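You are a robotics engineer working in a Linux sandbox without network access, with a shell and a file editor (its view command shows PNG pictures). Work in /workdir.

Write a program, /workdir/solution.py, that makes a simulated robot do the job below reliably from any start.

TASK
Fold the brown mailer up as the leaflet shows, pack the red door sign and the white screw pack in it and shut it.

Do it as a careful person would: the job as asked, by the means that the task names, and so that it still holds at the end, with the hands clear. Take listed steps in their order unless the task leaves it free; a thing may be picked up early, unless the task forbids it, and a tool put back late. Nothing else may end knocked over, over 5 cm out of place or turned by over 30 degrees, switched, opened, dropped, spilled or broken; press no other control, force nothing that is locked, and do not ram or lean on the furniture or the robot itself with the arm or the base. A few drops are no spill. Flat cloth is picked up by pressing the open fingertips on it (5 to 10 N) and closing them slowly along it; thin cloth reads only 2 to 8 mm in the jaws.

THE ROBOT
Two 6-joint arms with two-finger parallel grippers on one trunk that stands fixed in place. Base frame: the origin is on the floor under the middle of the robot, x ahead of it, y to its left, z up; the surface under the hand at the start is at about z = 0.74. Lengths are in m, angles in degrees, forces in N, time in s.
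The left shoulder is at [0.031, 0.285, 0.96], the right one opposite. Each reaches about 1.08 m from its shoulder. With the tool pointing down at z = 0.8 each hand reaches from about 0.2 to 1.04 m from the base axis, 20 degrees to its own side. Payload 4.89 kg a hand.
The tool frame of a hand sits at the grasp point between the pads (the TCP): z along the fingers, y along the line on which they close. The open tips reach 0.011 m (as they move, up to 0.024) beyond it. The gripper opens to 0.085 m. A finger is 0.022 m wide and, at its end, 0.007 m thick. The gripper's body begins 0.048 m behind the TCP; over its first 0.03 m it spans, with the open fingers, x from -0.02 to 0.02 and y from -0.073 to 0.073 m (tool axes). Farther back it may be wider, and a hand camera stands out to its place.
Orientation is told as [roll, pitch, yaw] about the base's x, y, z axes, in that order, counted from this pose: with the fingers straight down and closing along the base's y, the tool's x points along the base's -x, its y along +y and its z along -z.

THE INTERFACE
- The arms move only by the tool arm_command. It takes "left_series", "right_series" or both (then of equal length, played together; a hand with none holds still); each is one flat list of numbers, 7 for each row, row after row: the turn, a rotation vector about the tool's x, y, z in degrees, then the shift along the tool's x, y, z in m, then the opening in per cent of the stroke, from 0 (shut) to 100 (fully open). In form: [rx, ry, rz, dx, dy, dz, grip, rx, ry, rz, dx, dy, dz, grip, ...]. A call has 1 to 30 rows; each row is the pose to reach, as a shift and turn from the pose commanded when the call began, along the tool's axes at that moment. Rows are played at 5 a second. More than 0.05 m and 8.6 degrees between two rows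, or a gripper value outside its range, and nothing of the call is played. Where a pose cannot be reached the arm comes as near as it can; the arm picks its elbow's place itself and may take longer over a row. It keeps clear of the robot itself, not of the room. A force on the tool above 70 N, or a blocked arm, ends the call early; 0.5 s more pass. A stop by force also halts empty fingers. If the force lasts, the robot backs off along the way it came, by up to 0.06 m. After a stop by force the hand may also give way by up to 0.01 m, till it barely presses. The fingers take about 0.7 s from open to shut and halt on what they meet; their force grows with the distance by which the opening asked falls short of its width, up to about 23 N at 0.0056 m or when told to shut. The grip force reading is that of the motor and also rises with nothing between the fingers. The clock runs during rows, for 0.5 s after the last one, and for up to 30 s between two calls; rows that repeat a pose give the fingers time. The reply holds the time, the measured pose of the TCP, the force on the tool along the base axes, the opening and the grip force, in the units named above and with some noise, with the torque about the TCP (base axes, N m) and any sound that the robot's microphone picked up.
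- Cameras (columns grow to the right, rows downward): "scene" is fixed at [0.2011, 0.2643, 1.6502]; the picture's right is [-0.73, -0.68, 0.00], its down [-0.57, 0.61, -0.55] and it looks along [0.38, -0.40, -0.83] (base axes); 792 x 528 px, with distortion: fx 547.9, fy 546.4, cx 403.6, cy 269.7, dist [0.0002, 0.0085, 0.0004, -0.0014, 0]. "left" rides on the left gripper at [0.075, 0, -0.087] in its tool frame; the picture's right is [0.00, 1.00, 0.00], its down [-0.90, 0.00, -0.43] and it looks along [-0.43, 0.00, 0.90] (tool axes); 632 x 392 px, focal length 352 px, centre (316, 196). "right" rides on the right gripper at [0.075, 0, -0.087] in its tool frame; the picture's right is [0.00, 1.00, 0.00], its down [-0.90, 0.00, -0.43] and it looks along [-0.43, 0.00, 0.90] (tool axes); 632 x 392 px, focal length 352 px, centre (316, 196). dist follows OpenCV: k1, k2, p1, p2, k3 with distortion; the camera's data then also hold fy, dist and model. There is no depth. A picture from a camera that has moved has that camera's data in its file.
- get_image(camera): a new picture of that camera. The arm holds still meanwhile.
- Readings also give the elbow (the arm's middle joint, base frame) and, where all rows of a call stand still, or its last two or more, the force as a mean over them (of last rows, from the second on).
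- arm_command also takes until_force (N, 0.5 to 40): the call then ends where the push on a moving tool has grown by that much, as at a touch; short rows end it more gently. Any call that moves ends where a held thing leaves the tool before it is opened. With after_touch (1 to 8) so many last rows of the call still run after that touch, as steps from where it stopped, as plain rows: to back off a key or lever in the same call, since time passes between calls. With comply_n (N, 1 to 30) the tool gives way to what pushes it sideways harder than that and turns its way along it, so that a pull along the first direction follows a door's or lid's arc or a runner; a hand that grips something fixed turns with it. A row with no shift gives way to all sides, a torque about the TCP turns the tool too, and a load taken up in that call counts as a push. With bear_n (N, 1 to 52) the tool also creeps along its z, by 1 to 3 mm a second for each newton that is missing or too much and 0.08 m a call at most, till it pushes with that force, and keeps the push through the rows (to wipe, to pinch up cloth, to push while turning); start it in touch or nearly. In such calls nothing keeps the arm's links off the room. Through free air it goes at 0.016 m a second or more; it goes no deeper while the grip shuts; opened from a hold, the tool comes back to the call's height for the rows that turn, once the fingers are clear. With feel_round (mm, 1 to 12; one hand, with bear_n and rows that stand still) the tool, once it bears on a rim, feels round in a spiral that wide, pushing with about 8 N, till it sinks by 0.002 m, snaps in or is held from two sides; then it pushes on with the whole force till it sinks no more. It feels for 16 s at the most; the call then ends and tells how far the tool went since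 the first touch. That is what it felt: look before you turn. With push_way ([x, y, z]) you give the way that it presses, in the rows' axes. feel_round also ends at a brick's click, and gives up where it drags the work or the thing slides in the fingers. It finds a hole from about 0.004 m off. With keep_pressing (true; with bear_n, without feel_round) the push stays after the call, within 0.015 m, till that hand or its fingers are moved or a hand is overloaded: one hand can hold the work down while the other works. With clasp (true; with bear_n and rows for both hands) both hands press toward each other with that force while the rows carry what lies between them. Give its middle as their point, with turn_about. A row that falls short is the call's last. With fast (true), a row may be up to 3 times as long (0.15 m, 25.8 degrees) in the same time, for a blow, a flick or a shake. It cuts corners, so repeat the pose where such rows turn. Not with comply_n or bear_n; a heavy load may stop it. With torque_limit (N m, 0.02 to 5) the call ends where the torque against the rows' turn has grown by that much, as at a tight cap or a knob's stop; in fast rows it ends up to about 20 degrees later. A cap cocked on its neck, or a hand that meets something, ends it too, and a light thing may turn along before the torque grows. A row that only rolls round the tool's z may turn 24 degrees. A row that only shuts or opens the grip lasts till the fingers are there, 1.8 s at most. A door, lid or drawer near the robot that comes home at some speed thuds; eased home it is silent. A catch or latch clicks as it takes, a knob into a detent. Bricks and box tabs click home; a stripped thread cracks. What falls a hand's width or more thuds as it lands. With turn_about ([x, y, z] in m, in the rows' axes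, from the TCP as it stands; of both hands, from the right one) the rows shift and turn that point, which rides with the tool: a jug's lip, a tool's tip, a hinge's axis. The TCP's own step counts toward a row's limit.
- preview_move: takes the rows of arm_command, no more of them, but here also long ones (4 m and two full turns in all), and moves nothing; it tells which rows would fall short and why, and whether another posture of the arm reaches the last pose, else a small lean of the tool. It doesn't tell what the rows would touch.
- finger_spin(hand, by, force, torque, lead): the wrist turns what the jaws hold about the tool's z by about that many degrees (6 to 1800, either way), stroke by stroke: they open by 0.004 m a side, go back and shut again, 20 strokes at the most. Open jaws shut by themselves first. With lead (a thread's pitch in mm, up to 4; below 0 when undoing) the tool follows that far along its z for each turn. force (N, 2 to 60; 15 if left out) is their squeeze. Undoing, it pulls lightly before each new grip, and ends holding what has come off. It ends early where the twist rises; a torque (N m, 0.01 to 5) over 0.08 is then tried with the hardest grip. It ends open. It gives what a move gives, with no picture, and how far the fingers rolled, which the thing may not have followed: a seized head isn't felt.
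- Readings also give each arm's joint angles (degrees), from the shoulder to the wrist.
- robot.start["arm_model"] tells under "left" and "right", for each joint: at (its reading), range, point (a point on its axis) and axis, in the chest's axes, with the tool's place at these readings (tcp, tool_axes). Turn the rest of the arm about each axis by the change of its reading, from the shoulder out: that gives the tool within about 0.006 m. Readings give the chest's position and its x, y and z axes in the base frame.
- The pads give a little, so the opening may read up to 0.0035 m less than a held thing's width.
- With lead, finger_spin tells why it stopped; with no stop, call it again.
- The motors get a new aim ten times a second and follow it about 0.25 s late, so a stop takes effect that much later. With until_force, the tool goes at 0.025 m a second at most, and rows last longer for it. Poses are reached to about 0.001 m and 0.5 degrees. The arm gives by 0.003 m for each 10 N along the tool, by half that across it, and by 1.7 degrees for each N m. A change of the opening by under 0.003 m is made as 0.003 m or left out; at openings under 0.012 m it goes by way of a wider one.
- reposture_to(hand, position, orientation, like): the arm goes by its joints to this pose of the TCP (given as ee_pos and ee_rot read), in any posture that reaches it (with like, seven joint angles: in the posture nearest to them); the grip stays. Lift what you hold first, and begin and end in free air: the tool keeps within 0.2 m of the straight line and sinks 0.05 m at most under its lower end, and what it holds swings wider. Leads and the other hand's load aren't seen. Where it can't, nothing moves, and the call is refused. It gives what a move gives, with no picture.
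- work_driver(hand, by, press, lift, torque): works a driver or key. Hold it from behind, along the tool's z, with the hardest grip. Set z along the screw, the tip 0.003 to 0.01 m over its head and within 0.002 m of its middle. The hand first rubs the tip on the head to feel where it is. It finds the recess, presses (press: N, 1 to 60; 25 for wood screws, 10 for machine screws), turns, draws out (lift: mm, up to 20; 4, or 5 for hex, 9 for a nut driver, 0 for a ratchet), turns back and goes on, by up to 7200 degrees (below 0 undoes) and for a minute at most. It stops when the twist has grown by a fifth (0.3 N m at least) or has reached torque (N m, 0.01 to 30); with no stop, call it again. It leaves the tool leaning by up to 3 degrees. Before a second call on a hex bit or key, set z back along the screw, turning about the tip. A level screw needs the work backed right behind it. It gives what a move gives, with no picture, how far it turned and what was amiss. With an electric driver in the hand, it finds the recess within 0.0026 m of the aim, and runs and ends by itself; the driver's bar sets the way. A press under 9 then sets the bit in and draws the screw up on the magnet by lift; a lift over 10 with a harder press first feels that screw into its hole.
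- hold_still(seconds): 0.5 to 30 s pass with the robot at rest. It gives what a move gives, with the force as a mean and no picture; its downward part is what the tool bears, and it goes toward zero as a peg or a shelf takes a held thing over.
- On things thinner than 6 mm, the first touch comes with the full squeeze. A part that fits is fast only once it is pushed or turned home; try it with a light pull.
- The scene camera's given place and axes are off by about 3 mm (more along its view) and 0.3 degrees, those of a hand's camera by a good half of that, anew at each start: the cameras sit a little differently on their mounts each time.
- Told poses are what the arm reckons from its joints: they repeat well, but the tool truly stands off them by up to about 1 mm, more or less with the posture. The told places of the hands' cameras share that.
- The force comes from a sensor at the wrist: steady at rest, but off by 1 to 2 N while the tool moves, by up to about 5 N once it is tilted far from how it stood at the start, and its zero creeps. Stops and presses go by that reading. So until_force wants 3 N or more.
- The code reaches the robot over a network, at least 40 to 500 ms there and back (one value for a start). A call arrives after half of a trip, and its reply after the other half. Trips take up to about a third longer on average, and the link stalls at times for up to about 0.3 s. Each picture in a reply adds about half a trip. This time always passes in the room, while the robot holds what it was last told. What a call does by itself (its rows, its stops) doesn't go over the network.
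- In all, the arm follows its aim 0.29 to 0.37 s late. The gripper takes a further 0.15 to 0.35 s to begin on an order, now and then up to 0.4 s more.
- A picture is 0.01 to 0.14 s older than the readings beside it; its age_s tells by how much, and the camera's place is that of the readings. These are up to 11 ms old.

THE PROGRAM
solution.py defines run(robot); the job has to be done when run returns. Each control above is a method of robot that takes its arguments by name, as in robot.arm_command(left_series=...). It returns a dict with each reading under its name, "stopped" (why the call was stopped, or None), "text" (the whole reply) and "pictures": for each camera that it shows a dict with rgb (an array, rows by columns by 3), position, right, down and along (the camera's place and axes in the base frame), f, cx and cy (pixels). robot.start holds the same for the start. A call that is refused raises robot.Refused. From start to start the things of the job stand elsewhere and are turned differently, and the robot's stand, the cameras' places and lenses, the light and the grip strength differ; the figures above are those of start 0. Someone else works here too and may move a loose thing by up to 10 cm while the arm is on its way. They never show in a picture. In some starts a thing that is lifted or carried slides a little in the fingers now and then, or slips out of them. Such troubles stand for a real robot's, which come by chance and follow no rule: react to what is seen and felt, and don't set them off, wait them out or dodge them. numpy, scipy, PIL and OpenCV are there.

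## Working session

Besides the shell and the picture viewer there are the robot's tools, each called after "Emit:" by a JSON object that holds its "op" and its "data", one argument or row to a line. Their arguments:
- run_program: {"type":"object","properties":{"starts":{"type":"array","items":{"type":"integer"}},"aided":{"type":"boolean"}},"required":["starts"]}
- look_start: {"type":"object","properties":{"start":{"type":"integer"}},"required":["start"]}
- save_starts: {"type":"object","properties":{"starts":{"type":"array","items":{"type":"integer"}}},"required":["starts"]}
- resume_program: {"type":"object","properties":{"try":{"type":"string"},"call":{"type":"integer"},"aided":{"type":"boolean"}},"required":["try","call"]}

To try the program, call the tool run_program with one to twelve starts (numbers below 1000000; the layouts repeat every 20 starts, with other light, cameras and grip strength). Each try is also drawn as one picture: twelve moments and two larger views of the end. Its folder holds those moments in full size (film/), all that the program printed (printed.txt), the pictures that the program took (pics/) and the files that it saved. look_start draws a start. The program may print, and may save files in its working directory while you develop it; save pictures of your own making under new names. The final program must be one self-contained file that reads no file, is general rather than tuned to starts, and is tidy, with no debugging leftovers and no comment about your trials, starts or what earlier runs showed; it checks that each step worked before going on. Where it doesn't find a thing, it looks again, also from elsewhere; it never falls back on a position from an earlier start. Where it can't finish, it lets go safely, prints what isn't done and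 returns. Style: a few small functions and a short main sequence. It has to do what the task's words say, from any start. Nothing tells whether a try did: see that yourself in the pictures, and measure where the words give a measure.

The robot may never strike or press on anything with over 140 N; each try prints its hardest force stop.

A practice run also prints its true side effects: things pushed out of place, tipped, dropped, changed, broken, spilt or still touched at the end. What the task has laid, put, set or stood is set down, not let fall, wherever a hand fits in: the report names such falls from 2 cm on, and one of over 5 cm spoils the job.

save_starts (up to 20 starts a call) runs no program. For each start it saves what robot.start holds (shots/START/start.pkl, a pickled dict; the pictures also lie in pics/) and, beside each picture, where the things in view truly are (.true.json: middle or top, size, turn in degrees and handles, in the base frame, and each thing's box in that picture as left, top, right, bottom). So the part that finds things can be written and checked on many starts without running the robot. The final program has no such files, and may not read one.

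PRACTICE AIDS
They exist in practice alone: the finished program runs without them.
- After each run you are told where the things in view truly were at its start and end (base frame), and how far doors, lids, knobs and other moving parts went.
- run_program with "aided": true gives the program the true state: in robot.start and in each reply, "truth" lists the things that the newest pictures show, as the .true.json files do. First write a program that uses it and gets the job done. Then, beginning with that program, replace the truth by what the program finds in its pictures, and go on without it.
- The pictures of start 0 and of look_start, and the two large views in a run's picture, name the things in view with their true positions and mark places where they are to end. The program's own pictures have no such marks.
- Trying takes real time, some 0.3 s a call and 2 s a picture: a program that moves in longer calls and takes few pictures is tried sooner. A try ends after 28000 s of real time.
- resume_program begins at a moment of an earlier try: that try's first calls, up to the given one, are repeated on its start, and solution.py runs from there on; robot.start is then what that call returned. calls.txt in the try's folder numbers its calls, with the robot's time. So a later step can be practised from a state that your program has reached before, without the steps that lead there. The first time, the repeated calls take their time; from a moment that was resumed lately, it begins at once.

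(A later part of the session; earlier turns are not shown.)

```bash
cd /workdir/dev; ls -la; cat mk.sh lg.sh; cat a_core.py
```

```text
total 124
drwxr-xr-x 2 agent agent  4096 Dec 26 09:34 .
drwxr-xr-x 8 agent agent  4096 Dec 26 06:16 ..
-rw-r--r-- 1 agent agent  5987 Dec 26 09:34 a_core.py
-rw-r--r-- 1 agent agent  2150 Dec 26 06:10 b_model.py
-rw-r--r-- 1 agent agent  4937 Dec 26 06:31 check.py
-rw-r--r-- 1 agent agent 14105 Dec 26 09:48 d_steps.py
-rw-r--r-- 1 agent agent  3249 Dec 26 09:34 dry.py
-rw-r--r-- 1 agent agent  1182 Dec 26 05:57 e1.py
-rwxr-xr-x 1 agent agent   239 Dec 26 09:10 lg.sh
-rw-r--r-- 1 agent agent  1188 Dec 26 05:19 lib0.py
-rw-r--r-- 1 agent agent  4747 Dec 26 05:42 lib1.py
-rw-r--r-- 1 agent agent   622 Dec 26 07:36 m_truth.py
-rwxr-xr-x 1 agent agent   171 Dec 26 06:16 mk.sh
-rw-r--r-- 1 agent agent   434 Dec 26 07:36 r1.py
-rw-r--r-- 1 agent agent   637 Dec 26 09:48 r2.py
-rw-r--r-- 1 agent agent   832 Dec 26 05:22 rect.py
-rw-r--r-- 1 agent agent   980 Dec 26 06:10 t1.py
-rw-r--r-- 1 agent agent  1584 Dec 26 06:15 t2.py
-rw-r--r-- 1 agent agent  1425 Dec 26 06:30 t3.py
-rw-r--r-- 1 agent agent   686 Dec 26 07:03 t4.py
-rw-r--r-- 1 agent agent   782 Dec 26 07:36 t5.py
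-rw-r--r-- 1 agent agent   483 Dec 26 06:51 t6.py
-rw-r--r-- 1 agent agent   676 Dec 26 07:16 t7.py
-rw-r--r-- 1 agent agent   754 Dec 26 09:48 t8.py
-rw-r--r-- 1 agent agent  2873 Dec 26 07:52 z_dbg.py
#!/bin/bash
# usage: mk.sh parts...
cd /workdir/dev; cat a_core.py b_model.py "$@" z_dbg.py > ../solution.py; python3 -m py_compile ../solution.py && wc -l ../solution.py
#!/bin/bash
# compact log of the newest run (or $1)
d=${1:-$(ls -d /workdir/runs/* | tail -1)}; [ -d "$d" ] || d=$(ls -d /workdir/runs/$1*|head -1)
sed -E 's/ t[0-9]+//; s/\.0([],] ?)/\1/g' $d/log.txt | cut -c1-220; tail -2 $d/printed.txt
"""Fold a roll-end mailer, pack a door sign and a screw pack in it and shut it.

Lengths are in mm and angles in degrees. The mailer's frame has its origin on the table under the
middle of the mailer's floor: u runs to the right, v toward the lid, h up. Azimuths count from +u.
A `side` is +1 for the right hand and -1 for the left; moves are written for the right and mirrored.
"""
import re
from contextlib import contextmanager

import cv2
import numpy as np
from scipy import ndimage, optimize
from scipy.spatial.transform import Rotation

HAND = {1: "right", -1: "left"}
CARD = 2.7                # thickness of the card
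MID = CARD / 2            # height of the creases' axes over the table


class Failed(Exception):
    """A step did not work and cannot be made good."""


def vec(*a):
    return np.array(a, float)


def sin(deg):
    return np.sin(np.radians(deg))


def cos(deg):
    return np.cos(np.radians(deg))


def turn(axis, deg):
    return Rotation.from_rotvec(np.asarray(axis, float) * deg, degrees=True).as_matrix()


def yawed(deg):
    return turn((0, 0, 1), deg)


def heading(az):
    return vec(cos(az), sin(az), 0)


# ---------------------------------------------------------------- moving the hands

def tip_reach(gap):
    """How far the fingertips stand beyond the TCP at this opening."""
    return 23.8 - 0.95 * (56.9 - np.sqrt(57.15 ** 2 - (gap / 2 - 5) ** 2))


def attitude(out=0, back=0, cam=-90):
    """Tool axes with the wrist leaning toward +u by `out` and toward +v by `back`, the camera at azimuth `cam`."""
    return turn((-back, out, 0), 1) @ np.c_[heading(cam), heading(cam - 90), (0, 0, -1)]


class Frame:
    """A place and turn on the table."""

    def __init__(self, x, y, z, yaw):
        self.origin, self.yaw, self.axes = vec(x, y, z), yaw, yawed(yaw)

    def world(self, p):
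        return np.asarray(p, float) @ self.axes.T + self.origin

    def local(self, p):
        return (p - self.origin) @ self.axes

    def pose(self, side, point, axes, gap=0, at=(0, 0)):
        """TCP pose that puts the spot `at` (tool x, y) of the fingertips' plane on `point`."""
        mirror = np.diag([side, 1, 1])
        tcp = np.asarray(point, float) - axes @ vec(*at, tip_reach(gap))
        return self.world(mirror @ tcp), self.axes @ mirror @ axes @ np.diag([1, side, 1]), gap


class Arms:
    """Plays waypoints (TCP, axes, opening) and keeps track of the commanded poses."""

    def __init__(self, robot):
        self.robot, self.reading, self.heard = robot, robot.start, ""
        self.aim = {s: self.measured(s) for s in HAND}

    def measured(self, side):
        r, hand = self.reading, HAND[side]
        axes = Rotation.from_euler("xyz", r[hand + "_ee_rot"], degrees=True).as_matrix() @ np.diag([-1, 1, -1])
        return vec(*r[hand + "_ee_pos"]) * 1000, axes, float(np.clip(r[hand + "_width"] * 1000, 0, 85))

    def force(self, side):
        return vec(*self.reading[HAND[side] + "_force"])

    def rows(self, paths, step):
        """Cut the hands' waypoints into rows that are played together."""
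        last, rows = {s: self.aim[s] for s in paths}, {s: [] for s in paths}
        for k in range(max(map(len, paths.values()))):
            goal = {s: path[min(k, len(path) - 1)] for s, path in paths.items()}
            spin = {s: Rotation.from_matrix(last[s][1].T @ goal[s][1]).as_rotvec(degrees=True) for s in paths}
            n = int(np.ceil(max(max(np.linalg.norm(goal[s][0] - last[s][0]) / step, np.linalg.norm(spin[s]) / 8, 0.5)
                                for s in paths)))
            for s in paths:
                (p, axes, gap), (p1, _, gap1) = last[s], goal[s]
                rows[s] += [(p + (p1 - p) * t, axes @ turn(spin[s], t), gap + (gap1 - gap) * t)
                            for t in np.arange(1, n + 1) / n]
            last = goal
        return rows

    def move(self, paths, step=40, **options):
        """Move the hands {side: waypoints} by at most `step` a row; tells why the move was stopped, if it was."""
        rows = self.rows(paths, step)
        for first in range(0, len(rows[next(iter(rows))]), 30):
            series = {}
            for s in rows:
                p0, axes0, _ = self.aim[s]
                series[HAND[s] + "_series"] = [
                    float(x) for p, axes, gap in rows[s][first:first + 30]
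                    for x in (*Rotation.from_matrix(axes0.T @ axes).as_rotvec(degrees=True),
                              *(axes0.T @ (p - p0) / 1000), np.clip(gap / 0.85, 0, 100))]
                self.aim[s] = rows[s][first:first + 30][-1]
            self.reading = self.robot.arm_command(**series, **options)
            DBG.reply(self, rows)  #DBG
            self.heard += "".join(re.findall("heard: .*", self.reading["text"]))
            why = self.reading["stopped"]
            if "out of reach" in self.reading["text"]:
                why = "a place is out of reach"
            if why:
                meant, self.aim = self.aim, {s: self.measured(s)[:2] + self.aim[s][2:] for s in HAND}
                if "until_force" in options and self.reading["stopped"]:
                    return why
                if "left the tool" not in why:
                    raise Failed("a move was stopped: " + why)
                done = first + np.argmin(sum(np.linalg.norm([p - self.aim[s][0] for p, _, _ in rows[s][first:first + 30]],
                                                            axis=1) for s in rows))
                return self.move({s: rows[s][done:] if s in rows else [meant[s]] for s in HAND}, step * 1.01, **options)
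        return None

    def go(self, side, *waypoints, **options):
        return self.move({side: waypoints}, **options)

    def shifted(self, side, shift, gap=None):
        p, axes, old_gap = self.aim[side]
        return p + shift, axes, old_gap if gap is None else gap

    def wait(self, seconds):
        self.reading = self.robot.hold_still(seconds=seconds)
        DBG.reply(self, {})  #DBG
```

```bash
cd /workdir/dev; cat b_model.py; cat d_steps.py; cat m_truth.py r1.py r2.py z_dbg.py
```

```text
# ---------------------------------------------------------------- the mailer's shape

def both_halves(outline):
    return outline + [(-u, v) for u, v in outline[::-1]]


def build_panels():
    """Panels of the blank, parents first: name -> (parent, point of its crease, azimuth it extends to, outline)."""
    ear = [(95, 62), (145, 62), (148.5, 66), (148.5, 99), (123, 113), (95, 115)]
    panels = {
        "floor": (None, (0, 0), 0, both_halves([(98.3, -59), (98.3, 59)])),
        "front": ("floor", (0, -59), -90, both_halves([(5, -107), (12, -117.6), (95, -117.6), (95, -59)])),
        "back": ("floor", (0, 59), 90, both_halves([(95, 59), (95, 118)])),
        "lid": ("back", (0, 118), 90, both_halves([(87, 118), (87, 232.4)])),
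        "tuck": ("lid", (0, 232.4), 90, both_halves([(82.5, 232.4), (82, 266), (76, 279), (64, 284.6)]))}
    for side, hand in HAND.items():
        for name, parent, u, outline in (
                ("front ear", "front", 95, [(u, -v) for u, v in ear]),
                ("back ear", "back", 95, ear),
                ("wing", "lid", 87, [(87, 120), (97, 122), (108, 128), (120, 140), (131, 157), (136.5, 168),
                                     (136.5, 208), (87, 226)]),
                ("outer", "floor", 98.3, [(98.3, -59.5), (157.4, -59.5), (157.4, 59.5), (98.3, 59.5)]),
                ("top", hand + " outer", 157.4, [(157.4, -57), (164.1, -57), (164.1, 57), (157.4, 57)]),
                ("inner", hand + " top", 164.1, [(164.1, -56.5), (220, -53.5), (220, 53.5), (164.1, 56.5)])):
            panels[hand + " " + name] = (parent, (side * u, 0), 90 - 90 * side, [(side * a, b) for a, b in outline])
    return panels


PANELS = build_panels()


def placed_panels(folds):
    """Turn and shift of each panel in the mailer's frame, for these fold angles."""
    placed = {None: (np.eye(3), np.zeros(3))}
    for name, (parent, crease, az, _) in PANELS.items():
        axes, shift = placed[parent]
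        fold, pivot = turn(heading(az - 90), folds.get(name, 0)), vec(*crease, MID)
        placed[name] = axes @ fold, shift + axes @ (pivot - fold @ pivot)
    del placed[None]
    return placed


# ---------------------------------------------------------------- folding

def on_arc(crease, az, radius, angle):
    """Point on the outer face of a panel that extends toward `az` when flat and is folded by `angle`."""
    return (vec(*crease, MID) + heading(az) * (radius * cos(angle) + MID * sin(angle))
            + vec(0, 0, radius * sin(angle) - MID * cos(angle)))


def park(job, *sides):
    """Raise the hands and set them beside the mailer."""
    paths = {}
    for side in sides:
        p, axes, gap = job.arms.aim[side]
        rest = job.box.pose(side, (260, -40, 200), attitude(), gap)
        paths[side] = [(vec(p[0], p[1], max(p[2], job.box.origin[2] + 100)), axes, gap), rest]
    job.arms.move(paths)


@contextmanager
def held_down(job, side, point, axes, gap, force, way_in=(0, 0, 100), spot=11):
    """Press the card on the table with one hand while the other works."""
    arms, box = job.arms, job.box

    def at(offset):
        return box.pose(side, vec(*point) + offset, axes, gap, (spot, 0))
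    arms.go(side, at(way_in), at((0, 0, 0.7 * way_in[2])), at((0, 0, 8)))
    free = arms.force(side)
    arms.go(side, at((0, 0, 0)), at((0, 0, -force / 2.6)), step=4)
    DBG.show("hold", job)  #DBG
    if (arms.force(side) - free)[2] < force / 2:
        raise Failed("the holding hand does not bear on the card")
    yield
    arms.go(side, at((0, 0, -5)), at((0, 0, 3)), at((0, 0, 0.7 * way_in[2])), at(way_in), step=25)


def push_until(job, side, way, force, reach, step):
    """Creep along `way` till the push has grown to `force`; gives the distance gone."""
    arms, gone, push = job.arms, 0, 0
    free = arms.force(side)
    while push < 0.85 * force:
        stride = step if push < 2 else np.clip((force - push) / 3.5, 0.5, 3)
        gone += stride
        if gone > reach:
            raise Failed("nothing was felt where the card should be")
        arms.go(side, arms.shifted(side, way * stride))
        push = (free - arms.force(side)) @ way
    return gone


def kink(job, side, crease, az, radius, facing, top):
    """Lift a flat panel by the grip of a pad on its edge that looks toward `facing`, so that it stays raised."""
    arms, rim, gap = job.arms, heading(facing), 56
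    axes = attitude(8 * cos(facing), 8 * sin(facing), 0 if facing else -90)

    def at(out, angle, lift):
        point = on_arc(crease, az, radius, angle) + turn(heading(az - 90), angle) @ rim * out + vec(0, 0, lift)
        return job.box.pose(side, point, axes, gap, (0, np.sign(axes[:, 1] @ rim) * gap / 2))
    inward = -job.box.axes @ (rim * (side, 1, 1))
    arms.go(side, *[at(4, 0, lift) for lift in (100, 20, 8, 3, 2, 2)])
    free = arms.force(side)
    floor = 2 - push_until(job, side, vec(0, 0, -1), 1.8, 5, 0.8)
    out = 4 - push_until(job, side, inward, 10, 14, 2)
    DBG.show("edge", job)  #DBG
    for t in np.linspace(0, 1, 21)[1:].reshape(4, 5):
        arms.go(side, *[at(out - 1.4 * min(a / 8, 1), a, floor) for a in top * t ** 1.3])
        DBG.show("kink%d" % (top * t[-1] ** 1.3), job)  #DBG
        if t[0] < 0.1 and (free - arms.force(side)) @ inward < 2.5:
            raise Failed("the edge slipped off the pad")
    arms.go(side, at(out + 8, top - 8, 0), at(out + 18, top - 20, 0), at(out + 18, top - 20, 40), step=10)
    DBG.show("released", job)  #DBG


def sweep(job, side, way_in, way_out, step=10):
    """Fold a panel far over along these poses and give the crease time to take its set."""
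    job.arms.go(side, *way_in, step=step)
    DBG.show("swept", job)  #DBG
    job.arms.wait(6)
    job.arms.go(side, *way_out, step=1.5 * step)
    DBG.show("released", job)  #DBG


def slide(job, x, y, yaw):
    """Press on both side flaps and draw the mailer over the table to this place."""
    arms, box = job.arms, job.box

    def both(frame, h):
        return {side: frame.pose(side, (182, 0, CARD + h), attitude(15, 0, 0), 85, (11, 0)) for side in HAND}
    start, goal = vec(*box.origin, box.yaw), vec(x, y, box.origin[2], yaw)
    for step, stations in ((40, [both(box, 120), both(box, 8)]), (4, [both(box, 0), both(box, -4)]),
                           (8, [both(Frame(*start + (goal - start) * t), -4) for t in np.linspace(0, 1, 9)]),
                           (10, [both(Frame(*goal), 30)])):
        arms.move({side: [station[side] for station in stations] for side in HAND}, step)
        DBG.show('slide', job)  #DBG


def raise_front(job):
    def at(angle, radius=44):
        lean = attitude(np.interp(angle, (60, 120), (0, 18)), np.interp(angle, (60, 120), (-28, -21.4)))
        return job.box.pose(1, on_arc((25, -59), -90, radius, angle), lean, 0, (-11, 0))
    with held_down(job, -1, (-12, 64, CARD), attitude(30, 0, 0), 85, 40):
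        kink(job, 1, (25, -59), -90, 58.6, -90, 57)
        job.arms.go(1, job.box.pose(1, (25, -140, 70), attitude(0, -28), 0, (-11, 0)), at(10, 80))
        sweep(job, 1, [at(a) for a in (17, 30, 50, 70, 90, 110, 130, 142, 152)], [at(a) for a in (135, 115, 95, 70)])
        job.arms.go(1, job.arms.shifted(1, vec(0, 0, 60)))
    park(job, 1, -1)


def lift_tuck(job):
    with held_down(job, -1, (10, 122, CARD), attitude(32, -8.5, -15), 85, 40):
        kink(job, 1, (0, 232.4), 90, 52.2, 90, 57)
        job.arms.go(1, job.box.pose(1, (170, 220, 150), attitude(0, 0, 0), 56))


def raise_back(job):
    """Get under the raised tuck flap and fold the back wall far over by it."""
    def at(angle, extra=0):
        point = on_arc((20, 59), 90, 209 + extra, angle)
        return job.box.pose(1, point, attitude(0, np.interp(angle, (60, 160), (18, -10))), 0, (11, 0))
    with held_down(job, -1, (180, 0, CARD), attitude(20, 0, 0), 85, 38):
        job.arms.go(1, job.box.pose(1, (200, 240, 150), attitude()), at(14, 28), at(3, 18))
        for a in (1, 10, 20, 30, 42, 55, 70, 85, 100, 112, 124, 136, 148):  #DBG
            job.arms.go(1, at(a), step=16); DBG.show('back%d' % a, job)  #DBG
        sweep(job, 1, [at(a) for a in (153, 160)], [at(a) for a in (148, 136, 124, 112, 100, 85, 70)], 16)
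        job.arms.go(1, job.box.pose(1, (220, 170, 200), attitude()))
    park(job, 1, -1)


def fold_ear(job, side, end):
    """Fold the front (`end` -1) or back (+1) ear of a side in. It is pushed low down, or the wall would give way."""
    outs, backs = ((50, 48, 42, 21), (0, 0, 0, -21)) if end > 0 else ((18, 32, 40, 24), (-18, -15, 0, 14))

    def at(angle, h, radius=40):
        out, back, off = (np.interp(angle, (0, 45, 90, 155), values) for values in (outs, backs, (12, 11, 6, 11)))
        point = vec(95, 59 * end, h) + radius * heading(-end * angle) + off * heading(end * (90 - angle))
        return job.box.pose(side, point, attitude(out, back))
    job.arms.go(side, at(-15, 90, 100), at(-25, 30, 72), at(-25, 12))
    sweep(job, side, [at(a, np.interp(a, (100, 148), (12, 8))) for a in (0, 20, 40, 60, 80, 100, 120, 135, 148)],
          [at(a, 8) for a in (135, 120, 100, 80, 60)])
    job.arms.go(side, at(60, 50, 70))


def fold_ears(job, side):
    with held_down(job, -side, (180, 0, CARD), attitude(20, 0, 0), 85, 38):
        for end in (1, -1):
            fold_ear(job, side, end)
    park(job, 1, -1)


def roll_side(job, side):
    """Raise a side wall, roll its inner wall over the ears and press it down till the tabs are in their slots."""
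    arms, box = job.arms, job.box

    def tip(u, h, lean, gap, tilt=7):
        """Pose by the lowest corner of the finger that is nearer to the mailer's middle."""
        return box.pose(side, (u, tilt - 15, h), turn((0, 1, 0), lean) @ attitude(0, -tilt), gap, (11, gap / 2))

    def palm(h, lean, gap, u=95):
        """Pose by the lowest edge of the palm, which presses on the wall's ridge."""
        axes = turn((0, 1, 0), lean) @ attitude(0, -38)
        return box.pose(side, (u, -30 + 0.2 * max(64 - h, 0), h) + axes[:, 2] * (49 + tip_reach(gap)), axes, gap, (17, 0))
    with held_down(job, -side, (40, -2, CARD), attitude(22, -2, 0), 0, 30, (40, -40, 100)):
        kink(job, side, (161, 0), 0, 59, 0, 75)
        arms.go(side, tip(235, 90, 30, 0), tip(226, 9, 30, 0))
        arms.go(side, tip(200, 11, 30, 0), tip(181, 29, 30, 0), tip(168, 49, 30, 0), tip(149, 66, 30, 0), tip(129, 77, 30, 80),
                tip(107, 84, 30, 80, 15), tip(84, 83, 30, 80, 25), tip(66, 77, 30, 80, 33), tip(58, 67, 28, 80, 38), step=8)
        arms.go(side, tip(58, 65, 26, 47, 38), tip(56, 52, 22, 48, 38), tip(53, 40, 19, 49, 38), step=8)
        DBG.show('roll', job)  #DBG
        arms.go(side, palm(72, 19, 49, 93.5), palm(69, 11, 32, 93.5), palm(67, 4, 17, 94), step=3)
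        arms.heard = ""
        for _ in range(4):
            arms.go(side, *[palm(66, 0, 0)] * 4)
            DBG.show('shut', job)  #DBG
            arms.go(side, *[palm(64, 0, 14, 99.5)] * 3, *[palm(50, 0, 14, 99.5)] * 4, step=3)
            DBG.show('loose', job)  #DBG
            if "click" in arms.heard:
                break
            arms.go(side, *[palm(50, 0, 0)] * 4, *[palm(39, 0, 0)] * 8, step=3)
            DBG.show('hard', job)  #DBG
        arms.go(side, palm(64, 0, 14, 97), palm(70, 0, 26), step=6)
        arms.go(side, palm(150, 0, 26))
    park(job, 1, -1)


def on_lid(lid, point):
    """Place of a point (u, v, along the lid) of the upright lid when the lid is folded by `lid`."""
    return vec(0, 59, 60.4) + turn((1, 0, 0), lid) @ point


def on_tuck(lid, tuck, u, along, off):
    """Place of the point `off` outside the tuck flap's middle plane and `along` from its crease."""
    return on_lid(lid, vec(u, 0, 114.4) + turn((1, 0, 0), tuck) @ vec(0, off, along))


def floor_held(job, side):
    return held_down(job, side, (14, -10, CARD), attitude(7, -23), 0, 38, (10, -42, 100))


def wall_held(job, side, force):
    """Press on the outer edge of a side wall, which leaves the lid free."""
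    return held_down(job, side, (99.6, -15, 61.8), attitude(25, 0, 0), 0, force, (30, 0, 60), -4)


def fold_wing(job, side):
    def at(angle, radius=43, along=52):
        out, back, off, lid = (np.interp(angle, (0, 45, 90, 135, 175), values) for values in (
            (50, 48, 42, 28, 15), (0, 0, -10, -32, -45), (12, 11, 6, 8, 8), (7, 12, 8, 1, -3)))
        point = vec(87, 0, along) + radius * heading(-angle) + off * heading(90 - angle)
        return job.box.pose(side, on_lid(lid, point), attitude(out, back))
    with floor_held(job, -side):
        job.arms.go(side, job.box.pose(side, (220, 60, 170), attitude(40)), at(-22, 90), at(-25))
        sweep(job, side, [at(a) for a in (0, 20, 40, 60, 80, 100, 120, 140, 157)], [at(a) for a in (140, 120, 100, 80, 60)])
        job.arms.go(side, at(60, 100, 90))
    park(job, 1, -1)


def fold_tuck(job, side):
    """Take the tuck flap by its faces, bend it and with it lean the lid back, out of the way of the packing."""
    def at(lid, tuck, gap, along=20):
        return job.box.pose(side, on_tuck(lid, tuck, 30, along, 0), attitude(0, -lid - tuck, 0), gap)
    with wall_held(job, -side, 30):
        job.arms.go(side, at(3, 27, 80, 110), at(3, 27, 80))
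        job.arms.go(side, *[at(3, 27, 0)] * 5)
        DBG.show('pinched', job)  #DBG
        sweep(job, side, [at(3 - 55 * t, 27 + 83 * t, 0) for t in np.linspace(0, 1, 7)[1:]],
              [at(-42, 88, 0), at(-30, 62, 0), *[at(-30, 62, 60)] * 4, at(-30, 62, 60, 90)])
    park(job, 1, -1)


def carry(job, side, thing, width, cam, goal):
    """Pick a thing up and set it down on the mailer's floor."""
    arms, box = job.arms, job.box
    place = Frame(*thing.origin, thing.yaw)

    def at(frame, h, gap, point=(0, 0)):
        return frame.pose(side, (*point, h), attitude(0, 0, cam), width)[:2] + (gap,)
    if (at(place, 0, 0)[1][:, 0] @ box.axes) @ (side, -1, 0) < 0:
        place = Frame(*thing.origin, thing.yaw + 180)
    arms.go(side, at(place, 110, 85), at(place, 30, 85))
    arms.go(side, at(place, 6.5, 85), *[at(place, 6.5, 0)] * 5, step=10)
    DBG.show('gripped', job)  #DBG
    arms.go(side, at(place, 20, 0), at(place, 90, 0), at(box, 90, 0, goal), at(box, 22, 0, goal), step=25)
    for h in (17, 14, 12, 10.5, 9, 8):
        arms.go(side, at(box, h, 0, goal)); DBG.show('down%.1f' % h, job)  #DBG
        DBG.log([(n, t['centre']) for n, t in DBG.T.items() if 'sign' in n or 'pack' in n])  #DBG
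        if arms.force(side)[2] > 4: break
    arms.go(side, *[at(box, h, width + 7, goal)] * 4); DBG.show('open', job)  #DBG
    arms.go(side, at(box, 40, width + 7, goal), at(box, 100, width + 7, goal), step=15)


def push_sign_back(job, side):
    def at(v, h):
        return job.box.pose(side, (0, v, h), attitude(0, 8), 0, (-11, 0))
    with wall_held(job, -side, 15):
        job.arms.go(side, at(-29, 100), at(-29, 25))
        job.arms.go(side, at(-29, 9), at(-2, 9), at(-8, 9), step=6)
        DBG.show('pushed', job)  #DBG
        job.arms.go(side, at(-8, 100))
    park(job, 1, -1)


def shut_lid(job, side):
    """Close the lid by its tuck flap, bend the flap in behind the front wall and press the lid home."""
    def at(lid, tuck, off=3):
        lean = np.clip(lid + tuck - 100, -5, 45)
        return job.box.pose(side, on_tuck(lid, tuck, -35, 32, off), attitude(0, -lean, 0))

    def top(h, v=-45):
        return job.box.pose(side, (-20, v, h), attitude(0, 0, 0))
    with wall_held(job, -side, 38):
        job.arms.go(side, job.box.pose(side, (0, 60, 250), attitude(0, 0, 0)), job.box.pose(side, (-35, 150, 240), attitude(0, 5, 0)), at(-38, 62, 20))
        for lid, tuck, off in ((-25, 62, 14), (-5, 64, 9), (10, 66, 5), (22, 70, 3), (30, 80, 2), (38, 92, 2), (46, 103, 2), (54, 110, 3), (62, 112, 3), (67, 110, 3), (71, 107, 3)):
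            job.arms.go(side, at(lid, tuck, off), step=8); DBG.show('lid%d' % lid, job)  #DBG
        job.arms.go(side, at(71, 104, 16), step=5); DBG.show('let go', job)  #DBG
        job.arms.go(side, top(120, -85), top(120)); DBG.show('above', job)  #DBG
        for h in (90, 80, 70, 64, 61, 58):
            job.arms.go(side, top(h), step=6); DBG.show('press%d' % h, job)  #DBG
        job.arms.wait(5)
        job.arms.go(side, top(70), top(130), step=15); DBG.show('off', job)  #DBG
    park(job, 1, -1)


class Job:
    def __init__(self, robot):
        self.robot, self.arms = robot, Arms(robot)
        DBG.upd(robot.start)
        self.box = DBG.frame() if 'brown mailer' in DBG.T else None

    def picture(self, cam):
        r = self.robot.get_image(camera=cam); DBG.upd(r)
        return r["pictures"][cam]

    def look(self, side=1):
        if self.box is None:
            self.picture('scene'); self.box = DBG.frame()
        self.arms.go(side, self.box.pose(side, (40, -60, 300), attitude(0, -22), self.arms.aim[side][2]))
        self.picture(HAND[side]); self.box = DBG.frame()
        DBG.show('look', self)


def run(robot):
    job = Job(robot)
    park(job, -1, 1)
    job.look()
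    raise_back(job)
    job.look()
    park(job, 1)
    slide(job, 550, job.box.origin[1], -90)
    park(job, -1, 1)
    job.look()
    park(job, 1)
    for side in (1, -1):
        fold_ears(job, side)
        job.box = DBG.frame()
    job.look()
    park(job, 1)
    for side in (1, -1):
        roll_side(job, side)
        job.look()
        park(job, 1)


def thing(name):
    t = DBG.T[name]
    return Frame(t['centre'][0] * 1000, t['centre'][1] * 1000, 740, t['yaw'])


def run(robot):
    job = Job(robot)
    job.picture('scene')
    job.look(); park(job, 1)
    fold_wing(job, 1)
    fold_wing(job, -1)
    fold_tuck(job, -1)
    job.look(); park(job, 1); job.picture('scene')
    carry(job, -1, thing('red door sign'), 52, 0, (0, 2))
    push_sign_back(job, -1)
    carry(job, 1, thing('white screw pack'), 60, -90, (0, -24))
    job.look(); park(job, 1)
    DBG.log([(n, t) for n, t in DBG.T.items() if 'sign' in n or 'pack' in n])
    shut_lid(job, -1)
    job.look(); park(job, 1)


class Debug:
    """practice only"""
    T = {}; seen = []; job = None; last = {}
    NAMES = {'front wall':'front','back wall':'back','tuck flap':'tuck','lid':'lid'}
    def log(s,*a):
        with open('log.txt','a') as f: print(*a,file=f)
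    def short(s,n):
        n=n.replace('brown mailer ','')
        return s.NAMES.get(n,n.replace(' lid wing',' wing').replace(' wall top',' top').replace(' wall',''))
    def upd(s,r):
        if 'truth' in r:
            for t in r['truth']: s.T[s.short(t['name'])]=t
            s.seen=[s.short(t['name']) for t in r['truth']]
    def reply(s,arms,rows):
        s.upd(arms.reading)
        ex=[l[:150] for l in arms.reading['text'].split('\n') if not l.startswith(('clock','left_','right_','chest','left joints','right joints')) and 'as much as was asked' not in l and 'so far' not in l]
        if ex: s.log('   !',ex)
    def folds(s): return {n:s.T[n]['now'] for n in s.seen if 'now' in s.T[n]}
    def frame(s):
        m=s.T['brown mailer']; c=vec(*m['centre'])*1000; yaw=m['yaw']
        ns=[n for n in s.seen if n in PANELS and PANELS[n][0]=='floor' and n in s.T]
        pl=placed_panels({n:t['now'] for n,t in s.T.items() if 'now' in t})
        CEN={'front':(0,-59),'back':(0,59),'lid':(0,118),'tuck':(0,232.4)}
        for sd,h in HAND.items(): CEN.update({h+' outer':(sd*98.3,0),h+' top':(sd*157.4,0),h+' inner':(sd*164.1,0),h+' front ear':(sd*95,-89.2),h+' back ear':(sd*95,89.2)})
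        P=[vec(0,0,0)];Q=[c]
        for n in s.seen:
            if n in CEN and (PANELS[n][0]=='floor' or PANELS[n][0] in s.seen) and abs(s.T[n]['pivot'][2]-.7415)<.002:
                P.append(pl[n][0]@vec(*CEN[n],MID)+pl[n][1]);Q.append(vec(*s.T[n]['pivot'])*1000)
        P=np.array(P)@[1,1j,0];Q=np.array(Q)@[1,1j,0]
        if len(P)>2:
            y=np.degrees(np.angle(((Q-Q.mean())*np.conj(P-P.mean())).sum())); yaw=float(np.clip(y,yaw-.5,yaw+.5))
        o=(Q-P*np.exp(1j*np.radians(yaw))).mean()
        return Frame(o.real,o.imag,740,yaw)
    def show(s,tag,job,hands=True):
        if 'brown mailer' not in s.T: return
        f=job.box; a=job.arms; o=[tag,'t%.0f'%a.reading['clock']]
        if hands:
            for sd in (-1,1):
                p,R,g=a.measured(sd); o.append('%s%s F%s g%.1f'%(HAND[sd][0].upper(),f.local(p+R[:,2]*tip_reach(g)).round(1).tolist(),(a.force(sd)@f.axes).round(1).tolist(),g))
        t=s.frame(); o.append('| d%s %.1f%s'%(f.local(t.origin)[:2].round(1).tolist(),t.yaw-f.yaw,' TILT%s'%s.T['brown mailer']['tilt'] if s.T['brown mailer']['tilt'] else ''))
        o.append(' '.join('%s=%.0f'%(''.join(w[0] for w in n.split()) if ' ' in n else n,v) for n,v in sorted(s.folds().items()) if abs(v)>0.9 and abs(v-s.last.get(n,999))>0.6)); s.last={**s.last,**{n:v for n,v in s.folds().items() if abs(v-s.last.get(n,999))>0.6}}
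        s.log(' '.join(o).replace(', ',','))


DBG = Debug()
```

Emit:
{"op": "resume_program", "data": {
  "try": "036_start3",
  "call": 198,
  "aided": true
}}

```text
start 3: the program ran to its end; ended at 652 s after 93 calls; force stops 0; side effects: none; picture: runs/038_start3/film.png
truly, at the start (base frame, m): brown mailer middle [0.486, -0.084, 0.741], turned -88.0 degrees; red door sign middle [0.502, 0.289, 0.748], turned 66.0 degrees; brown mailer inside top [0.49, -0.084, 0.743], turned -88.0 degrees; white screw pack middle [0.503, -0.363, 0.748], turned -127.0 degrees; brown mailer right inner wall middle [0.491, -0.278, 0.741], turned to 0.0 degrees (shut 90.0, open 0.0); brown mailer right wall top middle [0.491, -0.245, 0.741], turned to 0.0 degrees (shut 90.0, open 0.0); brown mailer left lid wing middle [0.66, 0.029, 0.741], turned to 0.0 degrees (shut 90.0, open 0.0); brown mailer right outer wall middle [0.49, -0.212, 0.741], turned to -0.0 degrees (shut 90.0, open 0.0); brown mailer right back ear middle [0.577, -0.203, 0.741], turned to 0.0 degrees (shut 90.0, open 0.0); brown mailer left back ear middle [0.57, 0.039, 0.741], turned to 0.0 degrees (shut 90.0, open 0.0); brown mailer left inner wall middle [0.481, 0.109, 0.741], turned to 0.0 degrees (shut 90.0, open 0.0); brown mailer right front ear middle [0.402, -0.208, 0.741], turned to -0.0 degrees (shut 90.0, open 0.0); brown mailer right lid wing middle [0.666, -0.188, 0.741], turned to 0.0 degrees (shut 90.0, open 0.0); brown mailer left wall top middle [0.482, 0.076, 0.741], turned to 0.0 degrees (shut 90.0, open 0.0); brown mailer left outer wall middle [0.483, 0.044, 0.741], turned to -0.0 degrees (shut 90.0, open 0.0); orange t-shirt middle [0.647, -0.69, 0.775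], its own corners (two of the hem, then the upper outer ends) [[0.567, -0.685, 0.742], [0.642, -0.667, 0.741], [0.664, -0.788, 0.741], [0.587, -0.617, 0.743]], the middle of its top edge [0.739, -0.742, 0.742], 17% lying open
truly, at the end (base frame, m): brown mailer middle [0.555, -0.1, 0.741], turned -94.0 degrees; red door sign middle [0.575, -0.086, 0.751], turned 89.0 degrees; brown mailer inside top [0.559, -0.1, 0.743], turned -94.0 degrees; white screw pack middle [0.526, -0.085, 0.751], turned -90.0 degrees; brown mailer left lid wing middle [0.597, -0.018, 0.858], turned to 95.1 degrees (shut 90.0, open 0.0); brown mailer right lid wing middle [0.583, -0.188, 0.858], turned to 95.0 degrees (shut 90.0, open 0.0); brown mailer left wall top middle [0.563, -0.005, 0.801], turned to 90.4 degrees (shut 90.0, open 0.0); brown mailer right wall top middle [0.548, -0.195, 0.801], turned to 81.8 degrees (shut 90.0, open 0.0); brown mailer left outer wall middle [0.563, -0.002, 0.771], turned to 89.5 degrees (shut 90.0, open 0.0); brown mailer right outer wall middle [0.548, -0.198, 0.771], turned to 89.6 degrees (shut 90.0, open 0.0); brown mailer left inner wall middle [0.562, -0.009, 0.771], turned to 88.9 degrees (shut 90.0, open 0.0); brown mailer right inner wall middle [0.548, -0.191, 0.772], turned to 97.4 degrees (shut 90.0, open 0.0); brown mailer tuck flap middle [0.583, -0.102, 0.919], turned to 78.1 degrees (shut 90.0, open 0.0); brown mailer lid middle [0.612, -0.104, 0.858], turned to 3.1 degrees (shut 90.0, open 0.0); brown mailer front wall middle [0.496, -0.095, 0.771], turned to 89.4 degrees (shut 90.0, open 0.0); brown mailer back wall middle [0.614, -0.105, 0.771], turned to 89.8 degrees (shut 90.0, open 0.0)
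truly, parts that move: brown mailer right inner wall turns from 90 (shut) to 0 (open) degrees: 0 at the start, 0 to 99.3 on the way, 97.4 at the end; brown mailer right wall top turns from 90 (shut) to 0 (open) degrees: 0 at the start, 0 to 82.4 on the way, 81.8 at the end; brown mailer left lid wing turns from 90 (shut) to 0 (open) degrees: 0 at the start, 0 to 161.3 on the way, 95.1 at the end; brown mailer right outer wall turns from 90 (shut) to 0 (open) degrees: -0 at the start, -0 to 90.4 on the way, 89.6 at the end; brown mailer right back ear turns from 90 (shut) to 0 (open) degrees: 0 at the start, 0 to 0 on the way, 0 at the end; brown mailer left back ear turns from 90 (shut) to 0 (open) degrees: 0 at the start, 0 to 0 on the way, 0 at the end; brown mailer left inner wall turns from 90 (shut) to 0 (open) degrees: 0 at the start, 0 to 88.9 on the way, 88.9 at the end; brown mailer right front ear turns from 90 (shut) to 0 (open) degrees: -0 at the start, -0 to -0 on the way, -0 at the end
```

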